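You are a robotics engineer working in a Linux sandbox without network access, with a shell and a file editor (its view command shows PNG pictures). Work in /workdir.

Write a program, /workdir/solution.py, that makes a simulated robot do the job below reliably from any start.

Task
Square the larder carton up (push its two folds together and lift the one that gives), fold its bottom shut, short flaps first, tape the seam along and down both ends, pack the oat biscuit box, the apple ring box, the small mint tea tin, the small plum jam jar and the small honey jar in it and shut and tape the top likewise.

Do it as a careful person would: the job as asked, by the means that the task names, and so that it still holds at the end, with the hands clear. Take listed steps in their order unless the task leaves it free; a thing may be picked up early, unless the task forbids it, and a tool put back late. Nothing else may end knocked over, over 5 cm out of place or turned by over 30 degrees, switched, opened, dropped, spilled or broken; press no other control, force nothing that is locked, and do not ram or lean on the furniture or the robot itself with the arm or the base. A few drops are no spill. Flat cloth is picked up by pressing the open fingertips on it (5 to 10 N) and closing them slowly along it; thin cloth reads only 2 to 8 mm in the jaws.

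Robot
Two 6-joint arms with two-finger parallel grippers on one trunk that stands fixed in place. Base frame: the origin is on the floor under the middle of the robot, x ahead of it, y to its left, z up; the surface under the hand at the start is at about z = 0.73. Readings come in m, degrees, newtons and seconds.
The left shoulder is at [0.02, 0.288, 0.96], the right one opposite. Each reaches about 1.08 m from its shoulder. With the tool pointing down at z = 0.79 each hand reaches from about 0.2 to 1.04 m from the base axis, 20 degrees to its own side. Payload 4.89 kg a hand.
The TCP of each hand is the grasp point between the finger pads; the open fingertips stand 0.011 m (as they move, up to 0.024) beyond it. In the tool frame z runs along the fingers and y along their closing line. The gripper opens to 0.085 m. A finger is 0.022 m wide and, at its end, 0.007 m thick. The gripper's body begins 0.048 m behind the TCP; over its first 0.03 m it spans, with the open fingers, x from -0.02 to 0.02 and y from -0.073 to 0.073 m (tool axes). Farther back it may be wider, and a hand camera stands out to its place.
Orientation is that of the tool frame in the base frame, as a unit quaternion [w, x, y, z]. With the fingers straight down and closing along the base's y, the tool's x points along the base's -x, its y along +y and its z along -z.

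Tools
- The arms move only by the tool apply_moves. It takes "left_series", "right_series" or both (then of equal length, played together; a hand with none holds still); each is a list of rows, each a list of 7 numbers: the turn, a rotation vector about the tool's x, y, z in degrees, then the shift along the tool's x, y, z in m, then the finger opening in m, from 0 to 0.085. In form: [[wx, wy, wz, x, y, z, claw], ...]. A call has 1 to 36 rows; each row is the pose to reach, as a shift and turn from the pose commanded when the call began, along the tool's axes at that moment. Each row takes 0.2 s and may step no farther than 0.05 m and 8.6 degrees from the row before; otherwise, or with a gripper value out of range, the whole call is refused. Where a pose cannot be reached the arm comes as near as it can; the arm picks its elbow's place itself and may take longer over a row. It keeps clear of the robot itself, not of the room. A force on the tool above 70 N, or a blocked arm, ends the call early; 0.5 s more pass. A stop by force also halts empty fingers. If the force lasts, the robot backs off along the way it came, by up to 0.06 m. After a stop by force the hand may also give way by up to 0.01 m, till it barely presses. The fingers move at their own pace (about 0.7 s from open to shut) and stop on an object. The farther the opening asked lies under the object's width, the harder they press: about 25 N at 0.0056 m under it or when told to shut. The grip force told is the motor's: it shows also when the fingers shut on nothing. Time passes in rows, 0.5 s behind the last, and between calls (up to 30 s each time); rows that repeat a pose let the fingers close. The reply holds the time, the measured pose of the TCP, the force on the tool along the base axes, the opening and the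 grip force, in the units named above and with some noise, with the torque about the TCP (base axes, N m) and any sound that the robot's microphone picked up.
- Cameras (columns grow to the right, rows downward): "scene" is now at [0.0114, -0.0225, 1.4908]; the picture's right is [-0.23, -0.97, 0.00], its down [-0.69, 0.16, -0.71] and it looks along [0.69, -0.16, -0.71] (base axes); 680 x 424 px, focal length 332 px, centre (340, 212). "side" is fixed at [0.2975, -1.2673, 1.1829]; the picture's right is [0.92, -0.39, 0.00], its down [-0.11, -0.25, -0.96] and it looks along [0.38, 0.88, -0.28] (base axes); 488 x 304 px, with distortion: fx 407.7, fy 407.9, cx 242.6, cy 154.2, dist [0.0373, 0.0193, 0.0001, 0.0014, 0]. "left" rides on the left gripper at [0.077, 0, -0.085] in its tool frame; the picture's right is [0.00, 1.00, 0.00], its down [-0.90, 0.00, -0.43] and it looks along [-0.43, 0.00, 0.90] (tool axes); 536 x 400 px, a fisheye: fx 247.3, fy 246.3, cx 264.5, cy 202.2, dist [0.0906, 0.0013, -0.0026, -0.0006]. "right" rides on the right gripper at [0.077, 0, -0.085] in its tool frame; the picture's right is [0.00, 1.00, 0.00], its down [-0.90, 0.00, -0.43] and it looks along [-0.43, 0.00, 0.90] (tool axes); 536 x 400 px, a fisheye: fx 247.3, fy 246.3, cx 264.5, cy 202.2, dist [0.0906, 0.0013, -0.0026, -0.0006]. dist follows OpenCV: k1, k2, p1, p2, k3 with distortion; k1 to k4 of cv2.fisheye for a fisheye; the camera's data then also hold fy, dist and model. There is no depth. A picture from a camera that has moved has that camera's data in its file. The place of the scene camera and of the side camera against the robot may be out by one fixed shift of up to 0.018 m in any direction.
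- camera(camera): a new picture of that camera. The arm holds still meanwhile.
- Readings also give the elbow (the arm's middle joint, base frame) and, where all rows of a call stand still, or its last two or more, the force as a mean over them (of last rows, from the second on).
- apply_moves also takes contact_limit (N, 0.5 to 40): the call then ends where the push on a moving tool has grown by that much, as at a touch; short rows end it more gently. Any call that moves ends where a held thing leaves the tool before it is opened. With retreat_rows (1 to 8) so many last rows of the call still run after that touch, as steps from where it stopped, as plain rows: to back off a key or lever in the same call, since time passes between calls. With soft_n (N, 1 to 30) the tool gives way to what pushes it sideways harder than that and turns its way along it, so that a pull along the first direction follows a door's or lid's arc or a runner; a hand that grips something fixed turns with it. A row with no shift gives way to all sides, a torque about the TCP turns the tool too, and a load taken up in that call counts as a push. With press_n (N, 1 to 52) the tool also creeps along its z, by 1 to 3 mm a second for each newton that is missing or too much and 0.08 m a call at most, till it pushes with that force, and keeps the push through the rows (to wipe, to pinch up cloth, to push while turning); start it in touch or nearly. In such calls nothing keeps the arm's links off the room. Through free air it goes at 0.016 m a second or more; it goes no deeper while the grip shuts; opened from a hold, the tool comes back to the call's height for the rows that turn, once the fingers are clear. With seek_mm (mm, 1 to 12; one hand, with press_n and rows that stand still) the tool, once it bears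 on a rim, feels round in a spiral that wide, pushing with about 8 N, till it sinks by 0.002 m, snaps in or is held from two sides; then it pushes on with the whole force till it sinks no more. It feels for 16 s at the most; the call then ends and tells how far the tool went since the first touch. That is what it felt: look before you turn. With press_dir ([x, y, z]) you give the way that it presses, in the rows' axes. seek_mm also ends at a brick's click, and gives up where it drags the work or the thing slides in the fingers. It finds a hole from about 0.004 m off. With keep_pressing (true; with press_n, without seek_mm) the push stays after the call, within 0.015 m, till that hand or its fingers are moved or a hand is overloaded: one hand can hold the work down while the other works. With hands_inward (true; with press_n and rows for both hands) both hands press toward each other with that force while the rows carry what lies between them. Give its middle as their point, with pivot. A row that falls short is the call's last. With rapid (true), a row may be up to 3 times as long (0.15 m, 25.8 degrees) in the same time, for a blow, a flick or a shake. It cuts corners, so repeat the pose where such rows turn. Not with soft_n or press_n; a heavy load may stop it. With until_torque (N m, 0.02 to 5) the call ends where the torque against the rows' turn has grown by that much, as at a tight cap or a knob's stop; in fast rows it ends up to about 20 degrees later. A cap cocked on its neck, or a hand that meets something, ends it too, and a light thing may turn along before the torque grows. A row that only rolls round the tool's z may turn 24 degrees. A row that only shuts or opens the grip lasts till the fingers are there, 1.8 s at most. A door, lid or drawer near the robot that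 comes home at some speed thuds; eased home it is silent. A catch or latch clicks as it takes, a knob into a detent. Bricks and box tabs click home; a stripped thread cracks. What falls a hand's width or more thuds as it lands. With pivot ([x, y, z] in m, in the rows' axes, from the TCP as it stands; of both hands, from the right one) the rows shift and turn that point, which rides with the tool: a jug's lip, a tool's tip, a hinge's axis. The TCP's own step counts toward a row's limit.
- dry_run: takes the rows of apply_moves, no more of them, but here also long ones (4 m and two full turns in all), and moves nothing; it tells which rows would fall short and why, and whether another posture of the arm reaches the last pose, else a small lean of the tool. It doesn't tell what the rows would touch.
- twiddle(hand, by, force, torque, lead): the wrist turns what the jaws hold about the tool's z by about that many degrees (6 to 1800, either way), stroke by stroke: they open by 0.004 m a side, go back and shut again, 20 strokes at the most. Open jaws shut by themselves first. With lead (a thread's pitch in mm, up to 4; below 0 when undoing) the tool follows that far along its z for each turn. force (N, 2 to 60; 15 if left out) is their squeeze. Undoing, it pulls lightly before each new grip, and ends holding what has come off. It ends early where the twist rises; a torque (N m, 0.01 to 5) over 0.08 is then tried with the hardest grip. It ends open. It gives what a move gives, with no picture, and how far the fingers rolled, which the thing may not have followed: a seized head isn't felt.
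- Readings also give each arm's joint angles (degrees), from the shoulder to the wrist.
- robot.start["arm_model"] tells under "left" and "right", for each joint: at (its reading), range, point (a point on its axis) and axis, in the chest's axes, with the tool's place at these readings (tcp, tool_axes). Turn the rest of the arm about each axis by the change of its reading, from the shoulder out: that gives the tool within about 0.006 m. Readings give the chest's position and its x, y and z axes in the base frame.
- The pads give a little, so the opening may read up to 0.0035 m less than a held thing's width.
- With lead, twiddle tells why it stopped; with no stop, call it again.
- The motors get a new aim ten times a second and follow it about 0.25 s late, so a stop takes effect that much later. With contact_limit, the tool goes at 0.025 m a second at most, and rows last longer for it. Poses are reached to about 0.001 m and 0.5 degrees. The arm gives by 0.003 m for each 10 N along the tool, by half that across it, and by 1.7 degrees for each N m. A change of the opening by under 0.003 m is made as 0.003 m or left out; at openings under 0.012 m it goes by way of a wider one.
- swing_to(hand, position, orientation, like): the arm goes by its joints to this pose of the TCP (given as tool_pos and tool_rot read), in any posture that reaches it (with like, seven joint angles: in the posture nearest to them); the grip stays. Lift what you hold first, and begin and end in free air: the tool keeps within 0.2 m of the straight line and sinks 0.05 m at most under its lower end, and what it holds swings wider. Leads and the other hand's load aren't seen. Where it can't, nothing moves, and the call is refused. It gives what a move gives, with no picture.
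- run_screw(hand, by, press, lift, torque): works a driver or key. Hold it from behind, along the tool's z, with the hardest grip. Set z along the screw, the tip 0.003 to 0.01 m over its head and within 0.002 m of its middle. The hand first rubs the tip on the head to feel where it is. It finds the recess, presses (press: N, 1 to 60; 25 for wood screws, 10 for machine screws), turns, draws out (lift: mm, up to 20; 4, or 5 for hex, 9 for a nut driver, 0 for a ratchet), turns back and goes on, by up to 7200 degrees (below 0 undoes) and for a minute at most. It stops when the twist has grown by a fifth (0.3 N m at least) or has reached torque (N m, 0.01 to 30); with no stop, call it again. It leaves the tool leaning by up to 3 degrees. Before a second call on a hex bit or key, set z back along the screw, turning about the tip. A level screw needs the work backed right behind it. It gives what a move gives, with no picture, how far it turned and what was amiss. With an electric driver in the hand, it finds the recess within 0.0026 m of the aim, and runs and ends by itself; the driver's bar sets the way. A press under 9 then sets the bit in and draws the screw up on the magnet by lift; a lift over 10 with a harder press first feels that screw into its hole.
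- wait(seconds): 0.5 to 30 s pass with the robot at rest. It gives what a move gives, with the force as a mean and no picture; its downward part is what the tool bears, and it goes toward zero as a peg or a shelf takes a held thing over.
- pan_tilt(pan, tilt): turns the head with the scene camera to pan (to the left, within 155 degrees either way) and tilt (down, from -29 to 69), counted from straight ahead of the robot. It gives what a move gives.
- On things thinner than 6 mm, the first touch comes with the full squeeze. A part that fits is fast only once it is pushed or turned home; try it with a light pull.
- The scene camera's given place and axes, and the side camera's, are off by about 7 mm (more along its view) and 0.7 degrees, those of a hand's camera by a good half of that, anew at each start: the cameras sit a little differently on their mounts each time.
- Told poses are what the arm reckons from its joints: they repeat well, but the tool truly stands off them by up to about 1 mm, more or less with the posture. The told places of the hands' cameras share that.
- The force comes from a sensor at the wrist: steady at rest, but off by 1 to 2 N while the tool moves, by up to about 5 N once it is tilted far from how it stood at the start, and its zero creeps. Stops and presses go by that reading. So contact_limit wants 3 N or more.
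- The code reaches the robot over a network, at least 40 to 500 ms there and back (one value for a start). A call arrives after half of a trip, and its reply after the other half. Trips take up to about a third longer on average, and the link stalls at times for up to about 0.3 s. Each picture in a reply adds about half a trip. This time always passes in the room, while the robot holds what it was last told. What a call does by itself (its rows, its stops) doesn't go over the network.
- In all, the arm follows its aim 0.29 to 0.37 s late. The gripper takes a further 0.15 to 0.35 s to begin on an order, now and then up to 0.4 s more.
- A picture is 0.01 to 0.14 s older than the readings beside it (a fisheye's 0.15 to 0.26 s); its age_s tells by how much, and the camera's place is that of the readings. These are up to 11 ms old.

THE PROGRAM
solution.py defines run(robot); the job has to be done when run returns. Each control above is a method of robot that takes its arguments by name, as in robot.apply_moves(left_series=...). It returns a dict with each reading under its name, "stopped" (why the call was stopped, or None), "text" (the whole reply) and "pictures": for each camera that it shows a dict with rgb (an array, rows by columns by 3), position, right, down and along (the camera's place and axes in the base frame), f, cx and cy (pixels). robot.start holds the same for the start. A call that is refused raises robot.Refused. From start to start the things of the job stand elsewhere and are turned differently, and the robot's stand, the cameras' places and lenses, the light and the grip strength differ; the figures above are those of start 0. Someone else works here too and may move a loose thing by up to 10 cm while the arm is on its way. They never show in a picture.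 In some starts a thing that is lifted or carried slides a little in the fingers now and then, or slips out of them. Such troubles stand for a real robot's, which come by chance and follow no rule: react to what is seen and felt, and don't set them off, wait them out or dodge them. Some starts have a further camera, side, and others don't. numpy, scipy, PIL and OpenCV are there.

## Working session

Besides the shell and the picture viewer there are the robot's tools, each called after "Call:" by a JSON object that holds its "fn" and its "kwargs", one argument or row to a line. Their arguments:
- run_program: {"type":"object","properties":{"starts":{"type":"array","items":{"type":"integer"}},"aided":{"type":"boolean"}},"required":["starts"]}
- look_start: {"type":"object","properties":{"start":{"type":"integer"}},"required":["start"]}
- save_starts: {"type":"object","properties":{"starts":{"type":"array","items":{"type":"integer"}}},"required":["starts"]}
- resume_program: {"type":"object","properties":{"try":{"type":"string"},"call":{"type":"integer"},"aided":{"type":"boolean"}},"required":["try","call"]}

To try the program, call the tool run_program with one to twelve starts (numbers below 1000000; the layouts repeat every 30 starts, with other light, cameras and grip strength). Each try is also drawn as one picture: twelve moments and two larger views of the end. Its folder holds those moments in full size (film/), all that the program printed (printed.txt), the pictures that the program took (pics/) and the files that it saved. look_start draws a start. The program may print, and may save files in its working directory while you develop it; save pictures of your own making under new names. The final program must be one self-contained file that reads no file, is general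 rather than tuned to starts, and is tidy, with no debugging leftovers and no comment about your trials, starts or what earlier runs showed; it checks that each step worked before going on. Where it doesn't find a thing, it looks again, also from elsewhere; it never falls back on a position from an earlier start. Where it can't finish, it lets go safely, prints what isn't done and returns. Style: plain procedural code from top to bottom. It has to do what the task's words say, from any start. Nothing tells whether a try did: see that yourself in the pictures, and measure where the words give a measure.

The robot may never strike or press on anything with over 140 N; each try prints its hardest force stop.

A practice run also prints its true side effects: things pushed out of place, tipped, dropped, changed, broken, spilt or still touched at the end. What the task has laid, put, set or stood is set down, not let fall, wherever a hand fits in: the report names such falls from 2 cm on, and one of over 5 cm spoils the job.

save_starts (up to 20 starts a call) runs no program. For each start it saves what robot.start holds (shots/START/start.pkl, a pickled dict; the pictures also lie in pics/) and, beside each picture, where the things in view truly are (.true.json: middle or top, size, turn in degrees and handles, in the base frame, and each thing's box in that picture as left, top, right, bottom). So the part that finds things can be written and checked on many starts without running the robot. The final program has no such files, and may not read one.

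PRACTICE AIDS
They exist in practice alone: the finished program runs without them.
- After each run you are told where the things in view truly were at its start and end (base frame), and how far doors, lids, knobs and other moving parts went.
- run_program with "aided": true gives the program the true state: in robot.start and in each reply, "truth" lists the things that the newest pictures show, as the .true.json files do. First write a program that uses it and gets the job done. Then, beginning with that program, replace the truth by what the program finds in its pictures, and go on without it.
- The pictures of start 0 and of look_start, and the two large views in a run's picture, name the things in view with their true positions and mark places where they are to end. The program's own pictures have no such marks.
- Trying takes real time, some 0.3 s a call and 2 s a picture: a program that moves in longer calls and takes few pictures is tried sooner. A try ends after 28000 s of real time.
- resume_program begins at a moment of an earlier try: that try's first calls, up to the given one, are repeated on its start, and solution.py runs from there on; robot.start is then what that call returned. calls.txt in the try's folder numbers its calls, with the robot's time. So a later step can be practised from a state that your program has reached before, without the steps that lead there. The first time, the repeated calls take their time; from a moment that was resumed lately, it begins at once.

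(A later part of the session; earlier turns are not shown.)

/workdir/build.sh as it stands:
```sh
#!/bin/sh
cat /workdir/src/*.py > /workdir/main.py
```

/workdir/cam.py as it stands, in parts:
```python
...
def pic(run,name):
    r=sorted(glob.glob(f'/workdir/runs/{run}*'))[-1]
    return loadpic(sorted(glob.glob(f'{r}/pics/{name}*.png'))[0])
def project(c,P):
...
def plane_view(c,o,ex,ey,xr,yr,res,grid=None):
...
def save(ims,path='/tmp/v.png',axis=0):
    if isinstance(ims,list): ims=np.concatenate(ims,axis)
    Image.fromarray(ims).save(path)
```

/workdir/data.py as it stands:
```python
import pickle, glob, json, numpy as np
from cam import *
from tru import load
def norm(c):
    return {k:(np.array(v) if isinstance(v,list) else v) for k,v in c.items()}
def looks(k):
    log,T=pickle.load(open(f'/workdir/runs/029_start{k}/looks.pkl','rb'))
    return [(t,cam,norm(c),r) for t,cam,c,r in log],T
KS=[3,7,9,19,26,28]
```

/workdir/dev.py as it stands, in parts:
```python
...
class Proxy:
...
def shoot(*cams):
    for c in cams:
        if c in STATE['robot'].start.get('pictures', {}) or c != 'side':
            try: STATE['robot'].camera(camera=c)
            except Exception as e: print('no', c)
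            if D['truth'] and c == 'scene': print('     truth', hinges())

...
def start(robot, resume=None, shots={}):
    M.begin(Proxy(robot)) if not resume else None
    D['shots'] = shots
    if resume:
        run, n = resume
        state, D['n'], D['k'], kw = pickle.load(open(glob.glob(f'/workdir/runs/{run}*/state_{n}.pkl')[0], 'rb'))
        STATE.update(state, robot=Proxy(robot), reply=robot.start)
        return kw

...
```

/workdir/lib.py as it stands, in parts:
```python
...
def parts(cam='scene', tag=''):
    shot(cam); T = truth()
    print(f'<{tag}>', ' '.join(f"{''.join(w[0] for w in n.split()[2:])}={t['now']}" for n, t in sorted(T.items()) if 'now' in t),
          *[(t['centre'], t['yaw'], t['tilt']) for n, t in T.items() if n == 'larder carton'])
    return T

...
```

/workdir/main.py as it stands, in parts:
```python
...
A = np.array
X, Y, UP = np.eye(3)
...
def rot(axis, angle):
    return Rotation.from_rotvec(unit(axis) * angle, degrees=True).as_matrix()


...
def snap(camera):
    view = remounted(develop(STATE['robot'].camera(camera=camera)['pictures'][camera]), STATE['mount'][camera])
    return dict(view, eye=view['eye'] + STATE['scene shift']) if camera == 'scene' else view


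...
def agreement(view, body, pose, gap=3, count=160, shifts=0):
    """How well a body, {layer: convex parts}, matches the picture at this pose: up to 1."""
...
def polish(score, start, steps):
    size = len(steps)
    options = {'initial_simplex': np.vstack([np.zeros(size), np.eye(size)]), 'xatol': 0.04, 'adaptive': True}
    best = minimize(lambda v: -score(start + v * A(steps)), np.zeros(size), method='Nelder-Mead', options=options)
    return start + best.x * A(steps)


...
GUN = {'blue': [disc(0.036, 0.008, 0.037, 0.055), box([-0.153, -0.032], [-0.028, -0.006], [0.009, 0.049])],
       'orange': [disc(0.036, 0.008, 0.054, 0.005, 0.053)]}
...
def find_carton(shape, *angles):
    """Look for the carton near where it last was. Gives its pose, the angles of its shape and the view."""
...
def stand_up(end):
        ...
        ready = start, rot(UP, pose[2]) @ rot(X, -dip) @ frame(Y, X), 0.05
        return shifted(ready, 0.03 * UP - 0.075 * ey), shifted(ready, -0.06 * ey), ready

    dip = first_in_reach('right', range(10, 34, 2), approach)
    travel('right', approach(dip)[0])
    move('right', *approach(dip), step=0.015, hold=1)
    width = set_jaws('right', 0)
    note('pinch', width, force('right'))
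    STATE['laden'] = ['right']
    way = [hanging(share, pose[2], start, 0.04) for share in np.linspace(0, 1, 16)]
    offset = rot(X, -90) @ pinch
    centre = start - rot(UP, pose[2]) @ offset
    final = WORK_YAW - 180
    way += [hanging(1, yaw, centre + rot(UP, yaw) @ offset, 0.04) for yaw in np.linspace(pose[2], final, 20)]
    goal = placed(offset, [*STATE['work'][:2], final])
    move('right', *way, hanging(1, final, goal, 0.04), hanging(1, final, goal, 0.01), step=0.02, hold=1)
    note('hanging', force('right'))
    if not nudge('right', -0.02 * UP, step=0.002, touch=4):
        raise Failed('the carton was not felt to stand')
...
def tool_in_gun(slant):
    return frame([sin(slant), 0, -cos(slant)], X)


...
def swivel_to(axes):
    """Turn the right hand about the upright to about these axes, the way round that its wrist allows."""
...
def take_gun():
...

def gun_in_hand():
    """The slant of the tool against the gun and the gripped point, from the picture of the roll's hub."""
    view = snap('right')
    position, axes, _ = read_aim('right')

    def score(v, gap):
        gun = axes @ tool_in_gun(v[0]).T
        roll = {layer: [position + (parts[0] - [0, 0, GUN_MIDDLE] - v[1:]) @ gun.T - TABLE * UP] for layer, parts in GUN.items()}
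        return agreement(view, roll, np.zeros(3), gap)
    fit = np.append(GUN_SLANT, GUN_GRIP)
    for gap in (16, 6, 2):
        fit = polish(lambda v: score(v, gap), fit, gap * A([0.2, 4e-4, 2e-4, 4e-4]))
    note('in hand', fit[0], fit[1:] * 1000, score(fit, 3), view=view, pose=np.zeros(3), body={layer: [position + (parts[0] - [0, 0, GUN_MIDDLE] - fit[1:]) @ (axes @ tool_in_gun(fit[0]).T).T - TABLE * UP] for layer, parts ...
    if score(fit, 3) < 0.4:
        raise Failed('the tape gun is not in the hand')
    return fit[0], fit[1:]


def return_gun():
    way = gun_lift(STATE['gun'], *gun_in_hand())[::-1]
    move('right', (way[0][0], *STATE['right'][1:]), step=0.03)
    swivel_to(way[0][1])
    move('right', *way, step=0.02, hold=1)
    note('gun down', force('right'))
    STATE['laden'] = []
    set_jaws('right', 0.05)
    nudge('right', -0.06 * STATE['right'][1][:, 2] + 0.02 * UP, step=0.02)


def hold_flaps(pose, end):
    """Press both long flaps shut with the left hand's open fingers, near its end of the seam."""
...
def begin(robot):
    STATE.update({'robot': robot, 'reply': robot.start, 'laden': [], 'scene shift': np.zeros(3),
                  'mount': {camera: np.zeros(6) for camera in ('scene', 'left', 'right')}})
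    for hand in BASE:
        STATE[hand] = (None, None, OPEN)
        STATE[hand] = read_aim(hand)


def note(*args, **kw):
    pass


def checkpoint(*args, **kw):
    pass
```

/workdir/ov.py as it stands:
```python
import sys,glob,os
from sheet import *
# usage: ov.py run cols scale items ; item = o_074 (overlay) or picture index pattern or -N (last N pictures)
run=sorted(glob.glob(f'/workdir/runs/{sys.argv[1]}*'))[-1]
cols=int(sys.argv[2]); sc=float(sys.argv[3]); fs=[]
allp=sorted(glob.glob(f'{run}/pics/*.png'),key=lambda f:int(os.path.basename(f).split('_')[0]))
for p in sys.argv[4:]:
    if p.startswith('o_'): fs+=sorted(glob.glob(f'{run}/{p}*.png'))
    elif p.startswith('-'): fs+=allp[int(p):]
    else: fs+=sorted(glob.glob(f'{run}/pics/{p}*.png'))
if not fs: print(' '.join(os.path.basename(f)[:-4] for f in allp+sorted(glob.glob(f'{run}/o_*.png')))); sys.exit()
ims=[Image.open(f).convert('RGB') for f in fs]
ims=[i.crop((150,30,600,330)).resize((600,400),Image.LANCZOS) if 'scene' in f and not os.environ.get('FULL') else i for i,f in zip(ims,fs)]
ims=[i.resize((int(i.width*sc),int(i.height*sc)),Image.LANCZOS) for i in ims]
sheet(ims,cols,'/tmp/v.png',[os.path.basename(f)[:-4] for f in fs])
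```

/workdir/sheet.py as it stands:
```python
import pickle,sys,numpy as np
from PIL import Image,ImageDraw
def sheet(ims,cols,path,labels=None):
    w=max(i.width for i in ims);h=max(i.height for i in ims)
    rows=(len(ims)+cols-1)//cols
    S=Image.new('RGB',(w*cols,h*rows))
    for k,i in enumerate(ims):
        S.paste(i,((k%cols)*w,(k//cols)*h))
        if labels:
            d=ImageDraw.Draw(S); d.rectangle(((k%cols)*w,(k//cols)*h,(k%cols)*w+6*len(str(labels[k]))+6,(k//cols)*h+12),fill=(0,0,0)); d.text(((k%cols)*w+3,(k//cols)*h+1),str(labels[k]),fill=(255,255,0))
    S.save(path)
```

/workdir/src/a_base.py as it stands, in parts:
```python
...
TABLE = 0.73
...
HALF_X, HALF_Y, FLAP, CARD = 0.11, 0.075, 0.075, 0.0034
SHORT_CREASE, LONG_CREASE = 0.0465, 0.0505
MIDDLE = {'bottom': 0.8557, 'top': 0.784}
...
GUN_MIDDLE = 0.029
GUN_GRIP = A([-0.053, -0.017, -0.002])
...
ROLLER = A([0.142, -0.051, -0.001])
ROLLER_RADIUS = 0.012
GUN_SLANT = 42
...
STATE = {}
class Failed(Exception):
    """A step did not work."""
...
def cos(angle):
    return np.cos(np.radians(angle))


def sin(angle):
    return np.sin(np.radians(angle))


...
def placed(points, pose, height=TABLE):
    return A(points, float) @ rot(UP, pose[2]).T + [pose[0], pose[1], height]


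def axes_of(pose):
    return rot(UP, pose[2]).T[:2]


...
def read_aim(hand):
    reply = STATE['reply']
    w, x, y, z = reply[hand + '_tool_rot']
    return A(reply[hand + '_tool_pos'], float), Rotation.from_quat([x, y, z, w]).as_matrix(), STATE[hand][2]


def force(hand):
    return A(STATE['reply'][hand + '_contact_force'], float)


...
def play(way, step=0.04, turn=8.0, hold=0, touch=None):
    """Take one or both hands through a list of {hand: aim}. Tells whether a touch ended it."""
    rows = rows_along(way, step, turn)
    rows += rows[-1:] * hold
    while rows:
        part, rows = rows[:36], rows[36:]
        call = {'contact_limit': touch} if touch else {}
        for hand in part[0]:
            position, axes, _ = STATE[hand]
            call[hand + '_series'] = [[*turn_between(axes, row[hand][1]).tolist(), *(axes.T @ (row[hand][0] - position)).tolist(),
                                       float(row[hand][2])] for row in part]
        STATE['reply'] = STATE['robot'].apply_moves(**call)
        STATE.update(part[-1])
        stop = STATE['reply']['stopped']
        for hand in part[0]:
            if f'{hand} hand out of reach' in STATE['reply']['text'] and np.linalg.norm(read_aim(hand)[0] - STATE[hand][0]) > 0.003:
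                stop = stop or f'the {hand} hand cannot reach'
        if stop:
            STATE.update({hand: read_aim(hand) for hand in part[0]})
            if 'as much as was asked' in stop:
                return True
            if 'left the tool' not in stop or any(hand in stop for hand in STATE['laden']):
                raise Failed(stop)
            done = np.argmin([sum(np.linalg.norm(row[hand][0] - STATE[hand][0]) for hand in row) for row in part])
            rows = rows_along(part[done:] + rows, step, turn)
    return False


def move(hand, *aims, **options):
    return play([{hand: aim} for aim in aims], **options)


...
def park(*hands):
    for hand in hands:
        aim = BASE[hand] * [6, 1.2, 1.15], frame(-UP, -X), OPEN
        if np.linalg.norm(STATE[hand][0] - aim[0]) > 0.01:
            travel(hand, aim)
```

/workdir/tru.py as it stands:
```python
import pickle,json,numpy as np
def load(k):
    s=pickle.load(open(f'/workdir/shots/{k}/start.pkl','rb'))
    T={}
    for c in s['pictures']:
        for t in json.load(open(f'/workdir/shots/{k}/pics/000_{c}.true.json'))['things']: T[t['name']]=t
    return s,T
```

Call:
{"fn": "resume_program", "kwargs": {
  "try": "039_start0",
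  "call": 148
}}

```text
start 0: the program ran to its end; ended at 473 s after 20 calls; force stops 0; side effects: none; picture: runs/040_start0/film.png
truly, at the start (base frame, m): larder carton middle [0.722, -0.264, 0.732], turned -80.0 degrees; oat biscuit box middle [0.826, 0.016, 0.761], turned -95.0 degrees; larder carton inside top [0.678, -0.272, 0.808], turned -80.0 degrees; apple ring box middle [0.918, 0.03, 0.765], turned -95.0 degrees; small mint tea tin middle [0.835, 0.12, 0.774], turned -95.0 degrees; small plum jam jar middle [0.744, 0.114, 0.771], turned -95.0 degrees; small honey jar middle [0.736, 0.018, 0.771], turned -95.0 degrees; larder carton back bottom flap middle [0.661, -0.427, 0.741], turned to 0.0 degrees (shut 90.0, open 0.0); larder carton back wall middle [0.748, -0.411, 0.741], turned to 178.0 degrees (shut 90.0, open 0.0); larder carton right bottom flap middle [0.671, -0.461, 0.734], turned to -0.0 degrees (shut 90.0, open 0.0); larder carton front bottom flap middle [0.635, -0.279, 0.732], turned to 0.0 degrees (shut 90.0, open 0.0); larder carton left bottom flap middle [0.632, -0.244, 0.738], turned to 0.0 degrees (shut 90.0, open 0.0); larder carton right wall middle [0.755, -0.446, 0.734], turned to 2.0 degrees (shut 90.0, open 0.0); larder carton left wall middle [0.716, -0.229, 0.738], turned to 2.0 degrees (shut 90.0, open 0.0); larder carton back top flap middle [0.836, -0.396, 0.741], turned to 0.0 degrees (shut 90.0, open 0.0); larder carton right top flap middle [0.838, -0.431, 0.734], turned to -0.0 degrees (shut 90.0, open 0.0)
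truly, at the end (base frame, m): larder carton middle [0.787, -0.18, 0.856], turned 135.0 degrees; oat biscuit box middle [0.826, 0.016, 0.761], turned -95.0 degrees; larder carton inside top [0.733, -0.234, 0.901], turned 135.0 degrees; apple ring box middle [0.918, 0.03, 0.765], turned -95.0 degrees; small mint tea tin middle [0.835, 0.12, 0.774], turned -95.0 degrees; small plum jam jar middle [0.744, 0.114, 0.771], turned -95.0 degrees; small honey jar middle [0.736, 0.018, 0.771], turned -95.0 degrees; larder carton back bottom flap middle [0.705, -0.261, 0.907], turned to 90.2 degrees (shut 90.0, open 0.0); larder carton left bottom flap middle [0.785, -0.286, 0.903], turned to 90.0 degrees (shut 90.0, open 0.0); larder carton front bottom flap middle [0.76, -0.206, 0.907], turned to 90.3 degrees (shut 90.0, open 0.0); larder carton right bottom flap middle [0.681, -0.181, 0.903], turned to 90.0 degrees (shut 90.0, open 0.0); larder carton back wall middle [0.678, -0.288, 0.856], turned to 90.3 degrees (shut 90.0, open 0.0); larder carton left wall middle [0.812, -0.313, 0.856], turned to 89.7 degrees (shut 90.0, open 0.0); larder carton right wall middle [0.654, -0.154, 0.856], turned to 89.7 degrees (shut 90.0, open 0.0); larder carton back top flap middle [0.679, -0.287, 0.768], turned to 1.1 degrees (shut 90.0, open 0.0); larder carton left top flap middle [0.812, -0.313, 0.772], turned to 0.0 degrees (shut 90.0, open 0.0)
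truly, parts that move: larder carton back bottom flap turns from 90 (shut) to 0 (open) degrees: 0 at the start, 0 to 90.3 on the way, 90.2 at the end; larder carton back wall turns from 90 (shut) to 0 (open) degrees: 178 at the start, 90.3 to 178 on the way, 90.3 at the end; larder carton right bottom flap turns from 90 (shut) to 0 (open) degrees: -0 at the start, -0 to 90 on the way, 90 at the end; larder carton front bottom flap turns from 90 (shut) to 0 (open) degrees: 0 at the start, 0 to 90.3 on the way, 90.3 at the end; larder carton left bottom flap turns from 90 (shut) to 0 (open) degrees: 0 at the start, 0 to 90 on the way, 90 at the end; larder carton right wall turns from 90 (shut) to 0 (open) degrees: 2 at the start, 2 to 89.7 on the way, 89.7 at the end; larder carton left wall turns from 90 (shut) to 0 (open) degrees: 2 at the start, 2 to 89.7 on the way, 89.7 at the end; larder carton back top flap turns from 90 (shut) to 0 (open) degrees: 0 at the start, 0 to 1.1 on the way, 1.1 at the end
  #152 419s in hand: 38.3 [-48.4 -17.8 4.3] 0.7335 
  #156 440s gun down: [-1.0 0.5 -2.4] 
== returned (call 158, 444s, cpu 1)
== looked (call 168, 473s, cpu 2)
```

```bash
cd /workdir && python ov.py 040 3 1 o_152 -5
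```

```text
(no output)
```

View /tmp/v.png

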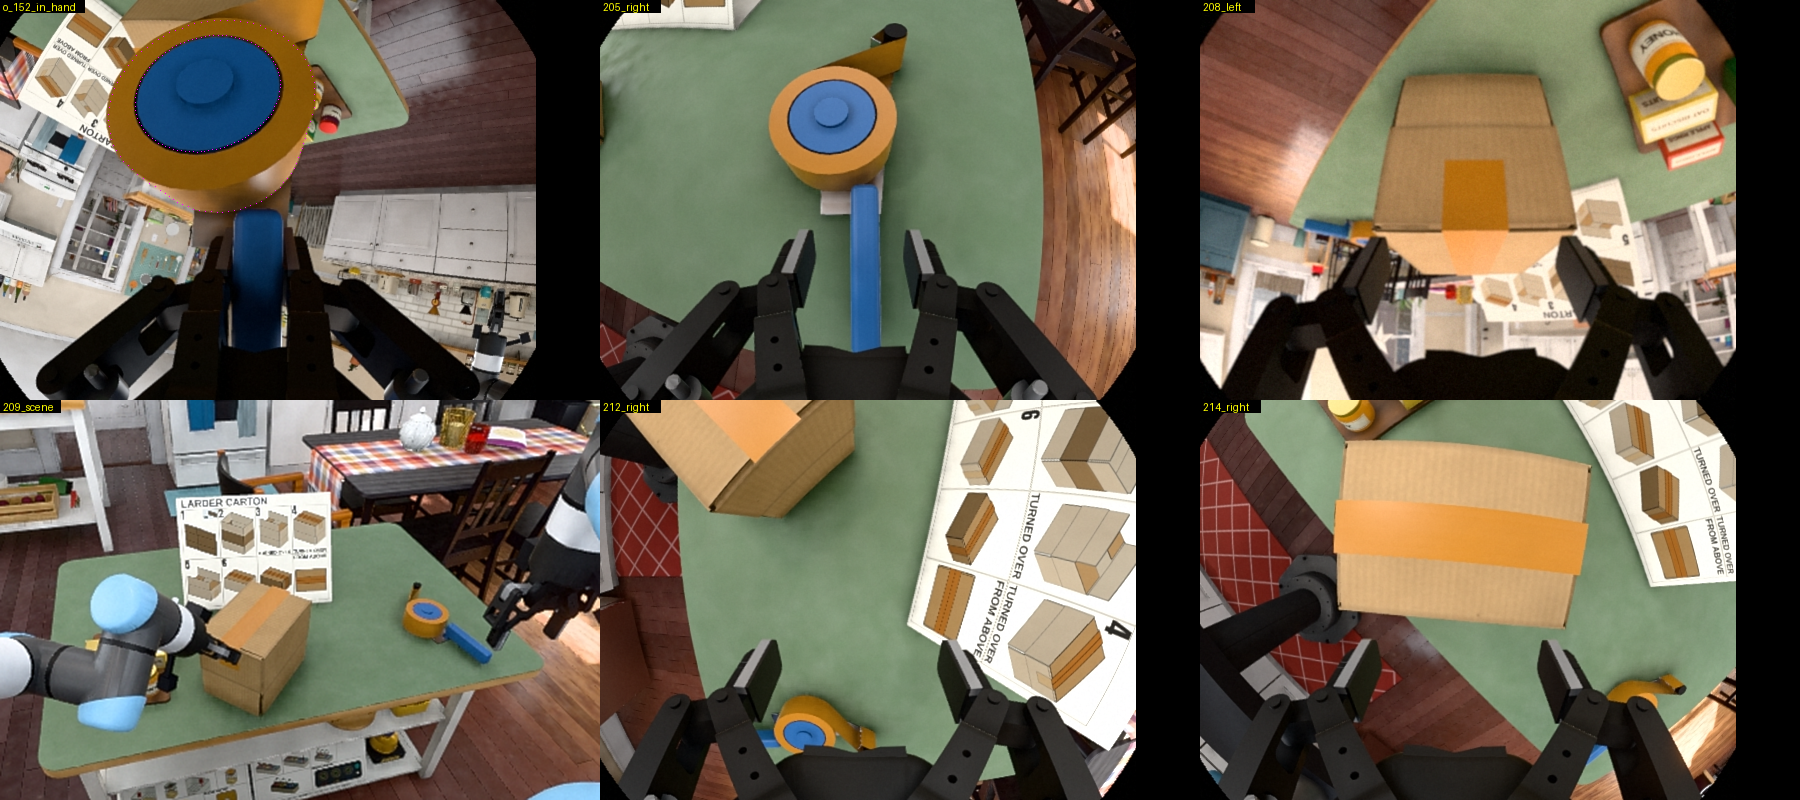

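```bash
cd /workdir && cat > walls.py <<'EOF'
from cam import *
from main import rot, UP
def wall(run, name, pose, side, top, res=0.0004):
    c=pic(run,name); ex,ey=rot(UP,pose[2]).T[:2]
    o=A([pose[0],pose[1],top])+side*0.1134*ex
    return plane_view(c,o,side*ey,UP,(-0.08,0.08),(-0.11,0.015),res,0.01)
EOF
python - <<'EOF'
import sys; sys.path.insert(0,'/workdir')
from walls import *
p=[0.7325,-0.234,-45]
a=wall('040','208',p,-1,0.9096); b=wall('040','212',p,1,0.9096)
c=cv2.resize(pic('040','208')['rgb'][140:260,200:350],(400,a.shape[0]),interpolation=cv2.INTER_CUBIC)
save([a,b,c],axis=1)
EOF
```

```text
(no output)
```

View /tmp/v.png

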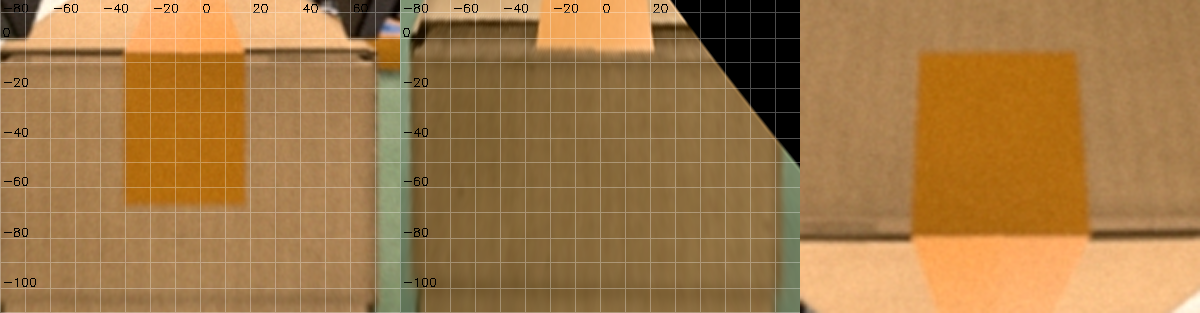

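```bash
cd /workdir && sed -n 30,60p exp_tape1.py; python - <<'EOF'
import sys; sys.path.insert(0,'/workdir')
from cam import *
ims=[]
for n in ('168','170','174','181'):
    c=pic('027',n); u=project(c,[0.704,-0.3,0.88]).astype(int)
    ims.append(cv2.resize(c['rgb'][u[1]-45:u[1]+45,u[0]-45:u[0]+45],None,fx=4,fy=4,interpolation=cv2.INTER_CUBIC))
save(ims,axis=1)
EOF
```

```text
    def at(x, z, lean):
        G2 = gun_frame(-ex, lean)
        return W(x, 0, z) + G2 @ (grip - ROLLER), G2 @ Rg, 0
    jmove('right', *at(0.2, 0.0, 0))
    go('right', *at(0.14, -0.055, 0), hold=3); rep('near'); gun_in_hand(); shot('side')
    go('right', *at(0.105, -0.055, 0), step=0.003, hold=3); rep('press'); shot('side'); shot('right')
    go('right', *at(0.105, -0.012, 0), step=0.004, hold=2); rep('up'); hinges(); shot('side'); shot('right')
    play([{'right': at(0.105 + 0.005 * cs(a)[1], -0.012 + 0.018 * cs(a)[1], 0)} for a in (30, 60, 90)], step=0.003, hold=2); rep('edge')
    go('right', *at(0.09, 0.005, 10), step=0.004, hold=2); rep('top'); hinges()
    go('right', *at(0.03, 0.004, 10), step=0.004, hold=2); rep('top'); hinges(); shot('side'); shot('right'); shot('left')
```

View /tmp/v.png

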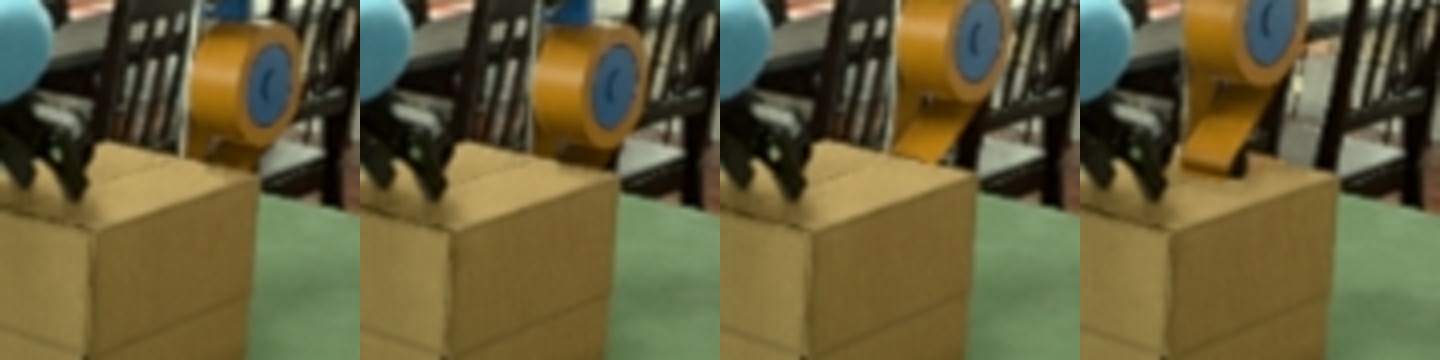

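```bash
cd /workdir && python - <<'EOF'
s=open('src/a_base.py').read()
s=s.replace("""        STATE.update(part[-1])
""","""        STATE.update(part[-1])
        STATE['heard'] += STATE['reply']['text'].partition('heard')[2].partition('\\n')[0]
""")
open('src/a_base.py','w').write(s)
s=open('src/g_run.py').read()
s=s.replace("'laden': [], ","'laden': [], 'heard': '', ")
open('src/g_run.py','w').write(s)
s=open('dev.py').read()
s=s.replace("        STATE.update(state, robot=Proxy(robot), reply=robot.start)","        STATE.update({'heard': '', **state}, robot=Proxy(robot), reply=robot.start)")
open('dev.py','w').write(s)

s=open('src/e_tape.py').read()
a=s.index("def gun_in_hand"); b=s.index("def return_gun")
s=s[:a]+'''def gun_in_hand():
    """The slant of the tool against the gun and the gripped point, from the picture of the roll."""
    view = snap('right')
    position, axes, _ = read_aim('right')

    def roll(v):
        gun = axes @ tool_in_gun(v[0]).T
        return {layer: [position + (parts[0] - GUN_MIDDLE * UP - v[1:]) @ gun.T - TABLE * UP] for layer, parts in GUN.items()}
    fit = np.append(GUN_SLANT, GUN_GRIP)
    for gap in (16, 6, 2):
        fit = polish(lambda v: agreement(view, roll(v), np.zeros(3), gap), fit, gap * A([0.2, 4e-4, 2e-4, 4e-4]))
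    score = agreement(view, roll(fit), np.zeros(3))
    fit -= STATE['gun bias']
    note('in hand', fit[0], fit[1:] * 1000, score, view=view, pose=np.zeros(3), body=roll(fit + STATE['gun bias']))
    if score < 0.4:
        raise Failed('the tape gun is not in the hand')
    return fit[0], fit[1:]


'''+s[b:]
s=s.replace("""    STATE['laden'] = ['right']
    move('right', *way, step=0.02, hold=2)
""","""    STATE['laden'], STATE['gun bias'] = ['right'], 0
    STATE['gun bias'] = np.append(*gun_in_hand()) - np.append(GUN_SLANT, GUN_GRIP)
    move('right', *way, step=0.02, hold=2)
""")
open('src/e_tape.py','w').write(s)
EOF
./build.sh; cat > solution.py <<'EOF'
import sys
sys.path.insert(0, '/workdir')
import dev
from dev import note, shoot, checkpoint
from main import *

def run(robot):
    dev.start(robot, ('037', 94)); end = 'bottom'
    pose = find_carton(partial(standing_carton, end, 0, 82, 82), 46, 46)[0]
    park('right'); hold_flaps(pose, end); take_gun()
    ex, ey = axes_of(pose)
    wall = HALF_X + CARD + ROLLER_RADIUS
    slant, grip = GUN_SLANT, GUN_GRIP
    def roller(x, z, lean):
        nose = -cos(lean) * UP + sin(lean) * ex
        gun = np.column_stack([nose, np.cross(-ey, nose), -ey])
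        return placed([x, 0, LONG_CREASE + CARD + z], pose, MIDDLE[end]) + gun @ (grip - ROLLER), gun @ tool_in_gun(slant), 0.0
    def rep(tag, *cams):
        L = np.column_stack([ex, ey, UP])
        note(tag, (force('right') - unloaded) @ L, force('left') @ L); shoot(*cams)
    swivel_to(roller(0, 0, 0)[1])
    slant, grip = gun_in_hand()
    lean = -25
    move('right', roller(wall + 0.02, 0.02, lean), roller(wall + 0.012, -0.06, lean), step=0.03, hold=2)
    unloaded = force('right')
    checkpoint('ready', pose=pose, slant=slant, grip=grip, unloaded=unloaded)
    for d in (0.003, 0.006, 0.009, 0.012, 0.015, 0.018):
        STATE['heard'] = ''
        move('right', roller(wall + 0.008, -0.06, lean), roller(wall - d, -0.06, lean), step=0.004, hold=3); rep(f'press {d}')
        move('right', roller(wall - d, -0.025, lean), step=0.004, hold=2); rep('up')
        print(repr(STATE['heard']))
        if 'rip' in STATE['heard']: break
        move('right', roller(wall + 0.008, -0.025, lean), step=0.006)
EOF
```

```text
(no output)
```

Call:
{"fn": "resume_program", "kwargs": {
  "try": "037_start0",
  "call": 94
}}

```text
start 0: the program ran to its end; ended at 387 s after 35 calls; force stops 0; side effects: lp carton back bottom is still touched; lp carton front bottom is still touched; lp gun is still touched; picture: runs/041_start0/film.png
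truly, at the start (base frame, m): larder carton middle [0.722, -0.264, 0.732], turned -80.0 degrees; oat biscuit box middle [0.826, 0.016, 0.761], turned -95.0 degrees; larder carton inside top [0.678, -0.272, 0.808], turned -80.0 degrees; apple ring box middle [0.918, 0.03, 0.765], turned -95.0 degrees; small mint tea tin middle [0.835, 0.12, 0.774], turned -95.0 degrees; small plum jam jar middle [0.744, 0.114, 0.771], turned -95.0 degrees; small honey jar middle [0.736, 0.018, 0.771], turned -95.0 degrees; larder carton back bottom flap middle [0.661, -0.427, 0.741], turned to 0.0 degrees (shut 90.0, open 0.0); larder carton back wall middle [0.748, -0.411, 0.741], turned to 178.0 degrees (shut 90.0, open 0.0); larder carton right bottom flap middle [0.671, -0.461, 0.734], turned to -0.0 degrees (shut 90.0, open 0.0); larder carton front bottom flap middle [0.635, -0.279, 0.732], turned to 0.0 degrees (shut 90.0, open 0.0); larder carton left bottom flap middle [0.632, -0.244, 0.738], turned to 0.0 degrees (shut 90.0, open 0.0); larder carton right wall middle [0.755, -0.446, 0.734], turned to 2.0 degrees (shut 90.0, open 0.0); larder carton left wall middle [0.716, -0.229, 0.738], turned to 2.0 degrees (shut 90.0, open 0.0); larder carton back top flap middle [0.836, -0.396, 0.741], turned to 0.0 degrees (shut 90.0, open 0.0); larder carton right top flap middle [0.838, -0.431, 0.734], turned to -0.0 degrees (shut 90.0, open 0.0)
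truly, at the end (base frame, m): larder carton middle [0.799, -0.167, 0.856], turned 134.0 degrees; oat biscuit box middle [0.826, 0.016, 0.761], turned -95.0 degrees; larder carton inside top [0.744, -0.22, 0.901], turned 134.0 degrees; apple ring box middle [0.918, 0.03, 0.765], turned -95.0 degrees; small mint tea tin middle [0.835, 0.12, 0.774], turned -95.0 degrees; small plum jam jar middle [0.744, 0.114, 0.771], turned -95.0 degrees; small honey jar middle [0.736, 0.018, 0.771], turned -95.0 degrees; larder carton right bottom flap middle [0.692, -0.167, 0.903], turned to 90.0 degrees (shut 90.0, open 0.0); larder carton back bottom flap middle [0.715, -0.246, 0.907], turned to 90.3 degrees (shut 90.0, open 0.0); blue tape gun middle [0.898, -0.406, 0.989], turned 136.0 degrees; larder carton right wall middle [0.666, -0.139, 0.856], turned to 89.5 degrees (shut 90.0, open 0.0); larder carton front bottom flap middle [0.772, -0.194, 0.907], turned to 90.3 degrees (shut 90.0, open 0.0); larder carton back wall middle [0.687, -0.273, 0.856], turned to 90.5 degrees (shut 90.0, open 0.0); larder carton left bottom flap middle [0.794, -0.273, 0.903], turned to 90.0 degrees (shut 90.0, open 0.0); larder carton right top flap middle [0.666, -0.139, 0.771], turned to -0.0 degrees (shut 90.0, open 0.0); larder carton back top flap middle [0.687, -0.273, 0.768], turned to -0.3 degrees (shut 90.0, open 0.0)
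truly, parts that move: larder carton back bottom flap turns from 90 (shut) to 0 (open) degrees: 0 at the start, 0 to 90.3 on the way, 90.3 at the end; larder carton back wall turns from 90 (shut) to 0 (open) degrees: 178 at the start, 90.1 to 178 on the way, 90.5 at the end; larder carton right bottom flap turns from 90 (shut) to 0 (open) degrees: -0 at the start, -0 to 111.3 on the way, 90 at the end; larder carton front bottom flap turns from 90 (shut) to 0 (open) degrees: 0 at the start, 0 to 90.3 on the way, 90.3 at the end; larder carton left bottom flap turns from 90 (shut) to 0 (open) degrees: 0 at the start, 0 to 133.2 on the way, 90 at the end; larder carton right wall turns from 90 (shut) to 0 (open) degrees: 2 at the start, 2 to 89.9 on the way, 89.5 at the end; larder carton left wall turns from 90 (shut) to 0 (open) degrees: 2 at the start, 2 to 89.9 on the way, 89.7 at the end; larder carton back top flap turns from 90 (shut) to 0 (open) degrees: 0 at the start, -0.5 to 6.8 on the way, -0.3 at the end
  #96 278s carton: [0.7296 -0.2345 -46.0 43.2 47.3] 0.9426 
  #100 297s long flaps held: 14.1 [0.6 -1.9 13.8] 
  #102 304s gun: [0.7562 -0.7298 11.1] 0.7939 
  #105 313s gun grip: 0.0221 [-0.7 -0.4 1.0] 
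  #106 313s in hand: 40.6 [-53.9 -19.7 6.6] 0.635 
  #110 330s in hand: 43.5 [-51.9 -15.9 -5.2] 0.7748 
== ready (call 111, 336s, cpu 4)
  #112 338s press 0.003: [1.4 0.0258 -0.1] [1.1 -1.6 13.7] 
  #113 341s up: [1.4 0.3086 -0.3] [0.8742 -1.4 13.7] 
''
  #115 346s press 0.006: [4.0 -0.2105 -0.5] [0.7996 -1.2 13.6] 
  #116 350s up: [3.4 -0.0794 -0.9] [0.7302 -1.3 13.7] 
''
  #118 355s press 0.009: [5.9 0.1779 0.7] [0.5888 -1.3 13.9] 
  #119 358s up: [4.1 -0.2079 -1.1] [-0.1156 -1.4 13.7] 
''
  #121 364s press 0.012: [7.1 0.2705 0.4] [0.0207 -1.1 13.7] 
  #122 367s up: [6.8 -0.3002 -1.4] [-1.5 -0.9462 14.0] 
''
  #124 373s press 0.015: [8.4 0.083 0.8] [-1.6 -0.666 14.0] 
  #125 376s up: [7.0 -0.5084 -1.2] [-2.5 -0.6815 13.9] 
''
  #127 382s press 0.018: [8.7 0.2295 0.1] [-2.0 -1.1 13.8] 
  #128 385s up: [6.5 0.1188 -1.1] [-2.6 -0.8255 13.7] 
''
```

```bash
cd /workdir && ls && wc -l src/*.py dev.py fake.py
```

```text
__pycache__
build.sh
cam.py
coarse.pkl
data.py
dev.py
exp_edge.py
exp_long.py
exp_looks.py
exp_square.py
exp_stand.py
exp_tape1.py
fake.py
leaf.pkl
lib.py
main.py
ov.py
pics
runs
sheet.py
shots
show.py
solution.py
src
start0
t_fit.py
t_leaf.py
t_table.py
tru.py
vis.py
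walls.py
work.pkl
  245 src/a_base.py
  200 src/b_sight.py
   95 src/c_find.py
  215 src/d_carton.py
  183 src/e_tape.py
  147 src/f_pack.py
   41 src/g_run.py
  118 dev.py
  114 fake.py
 1358 total
```

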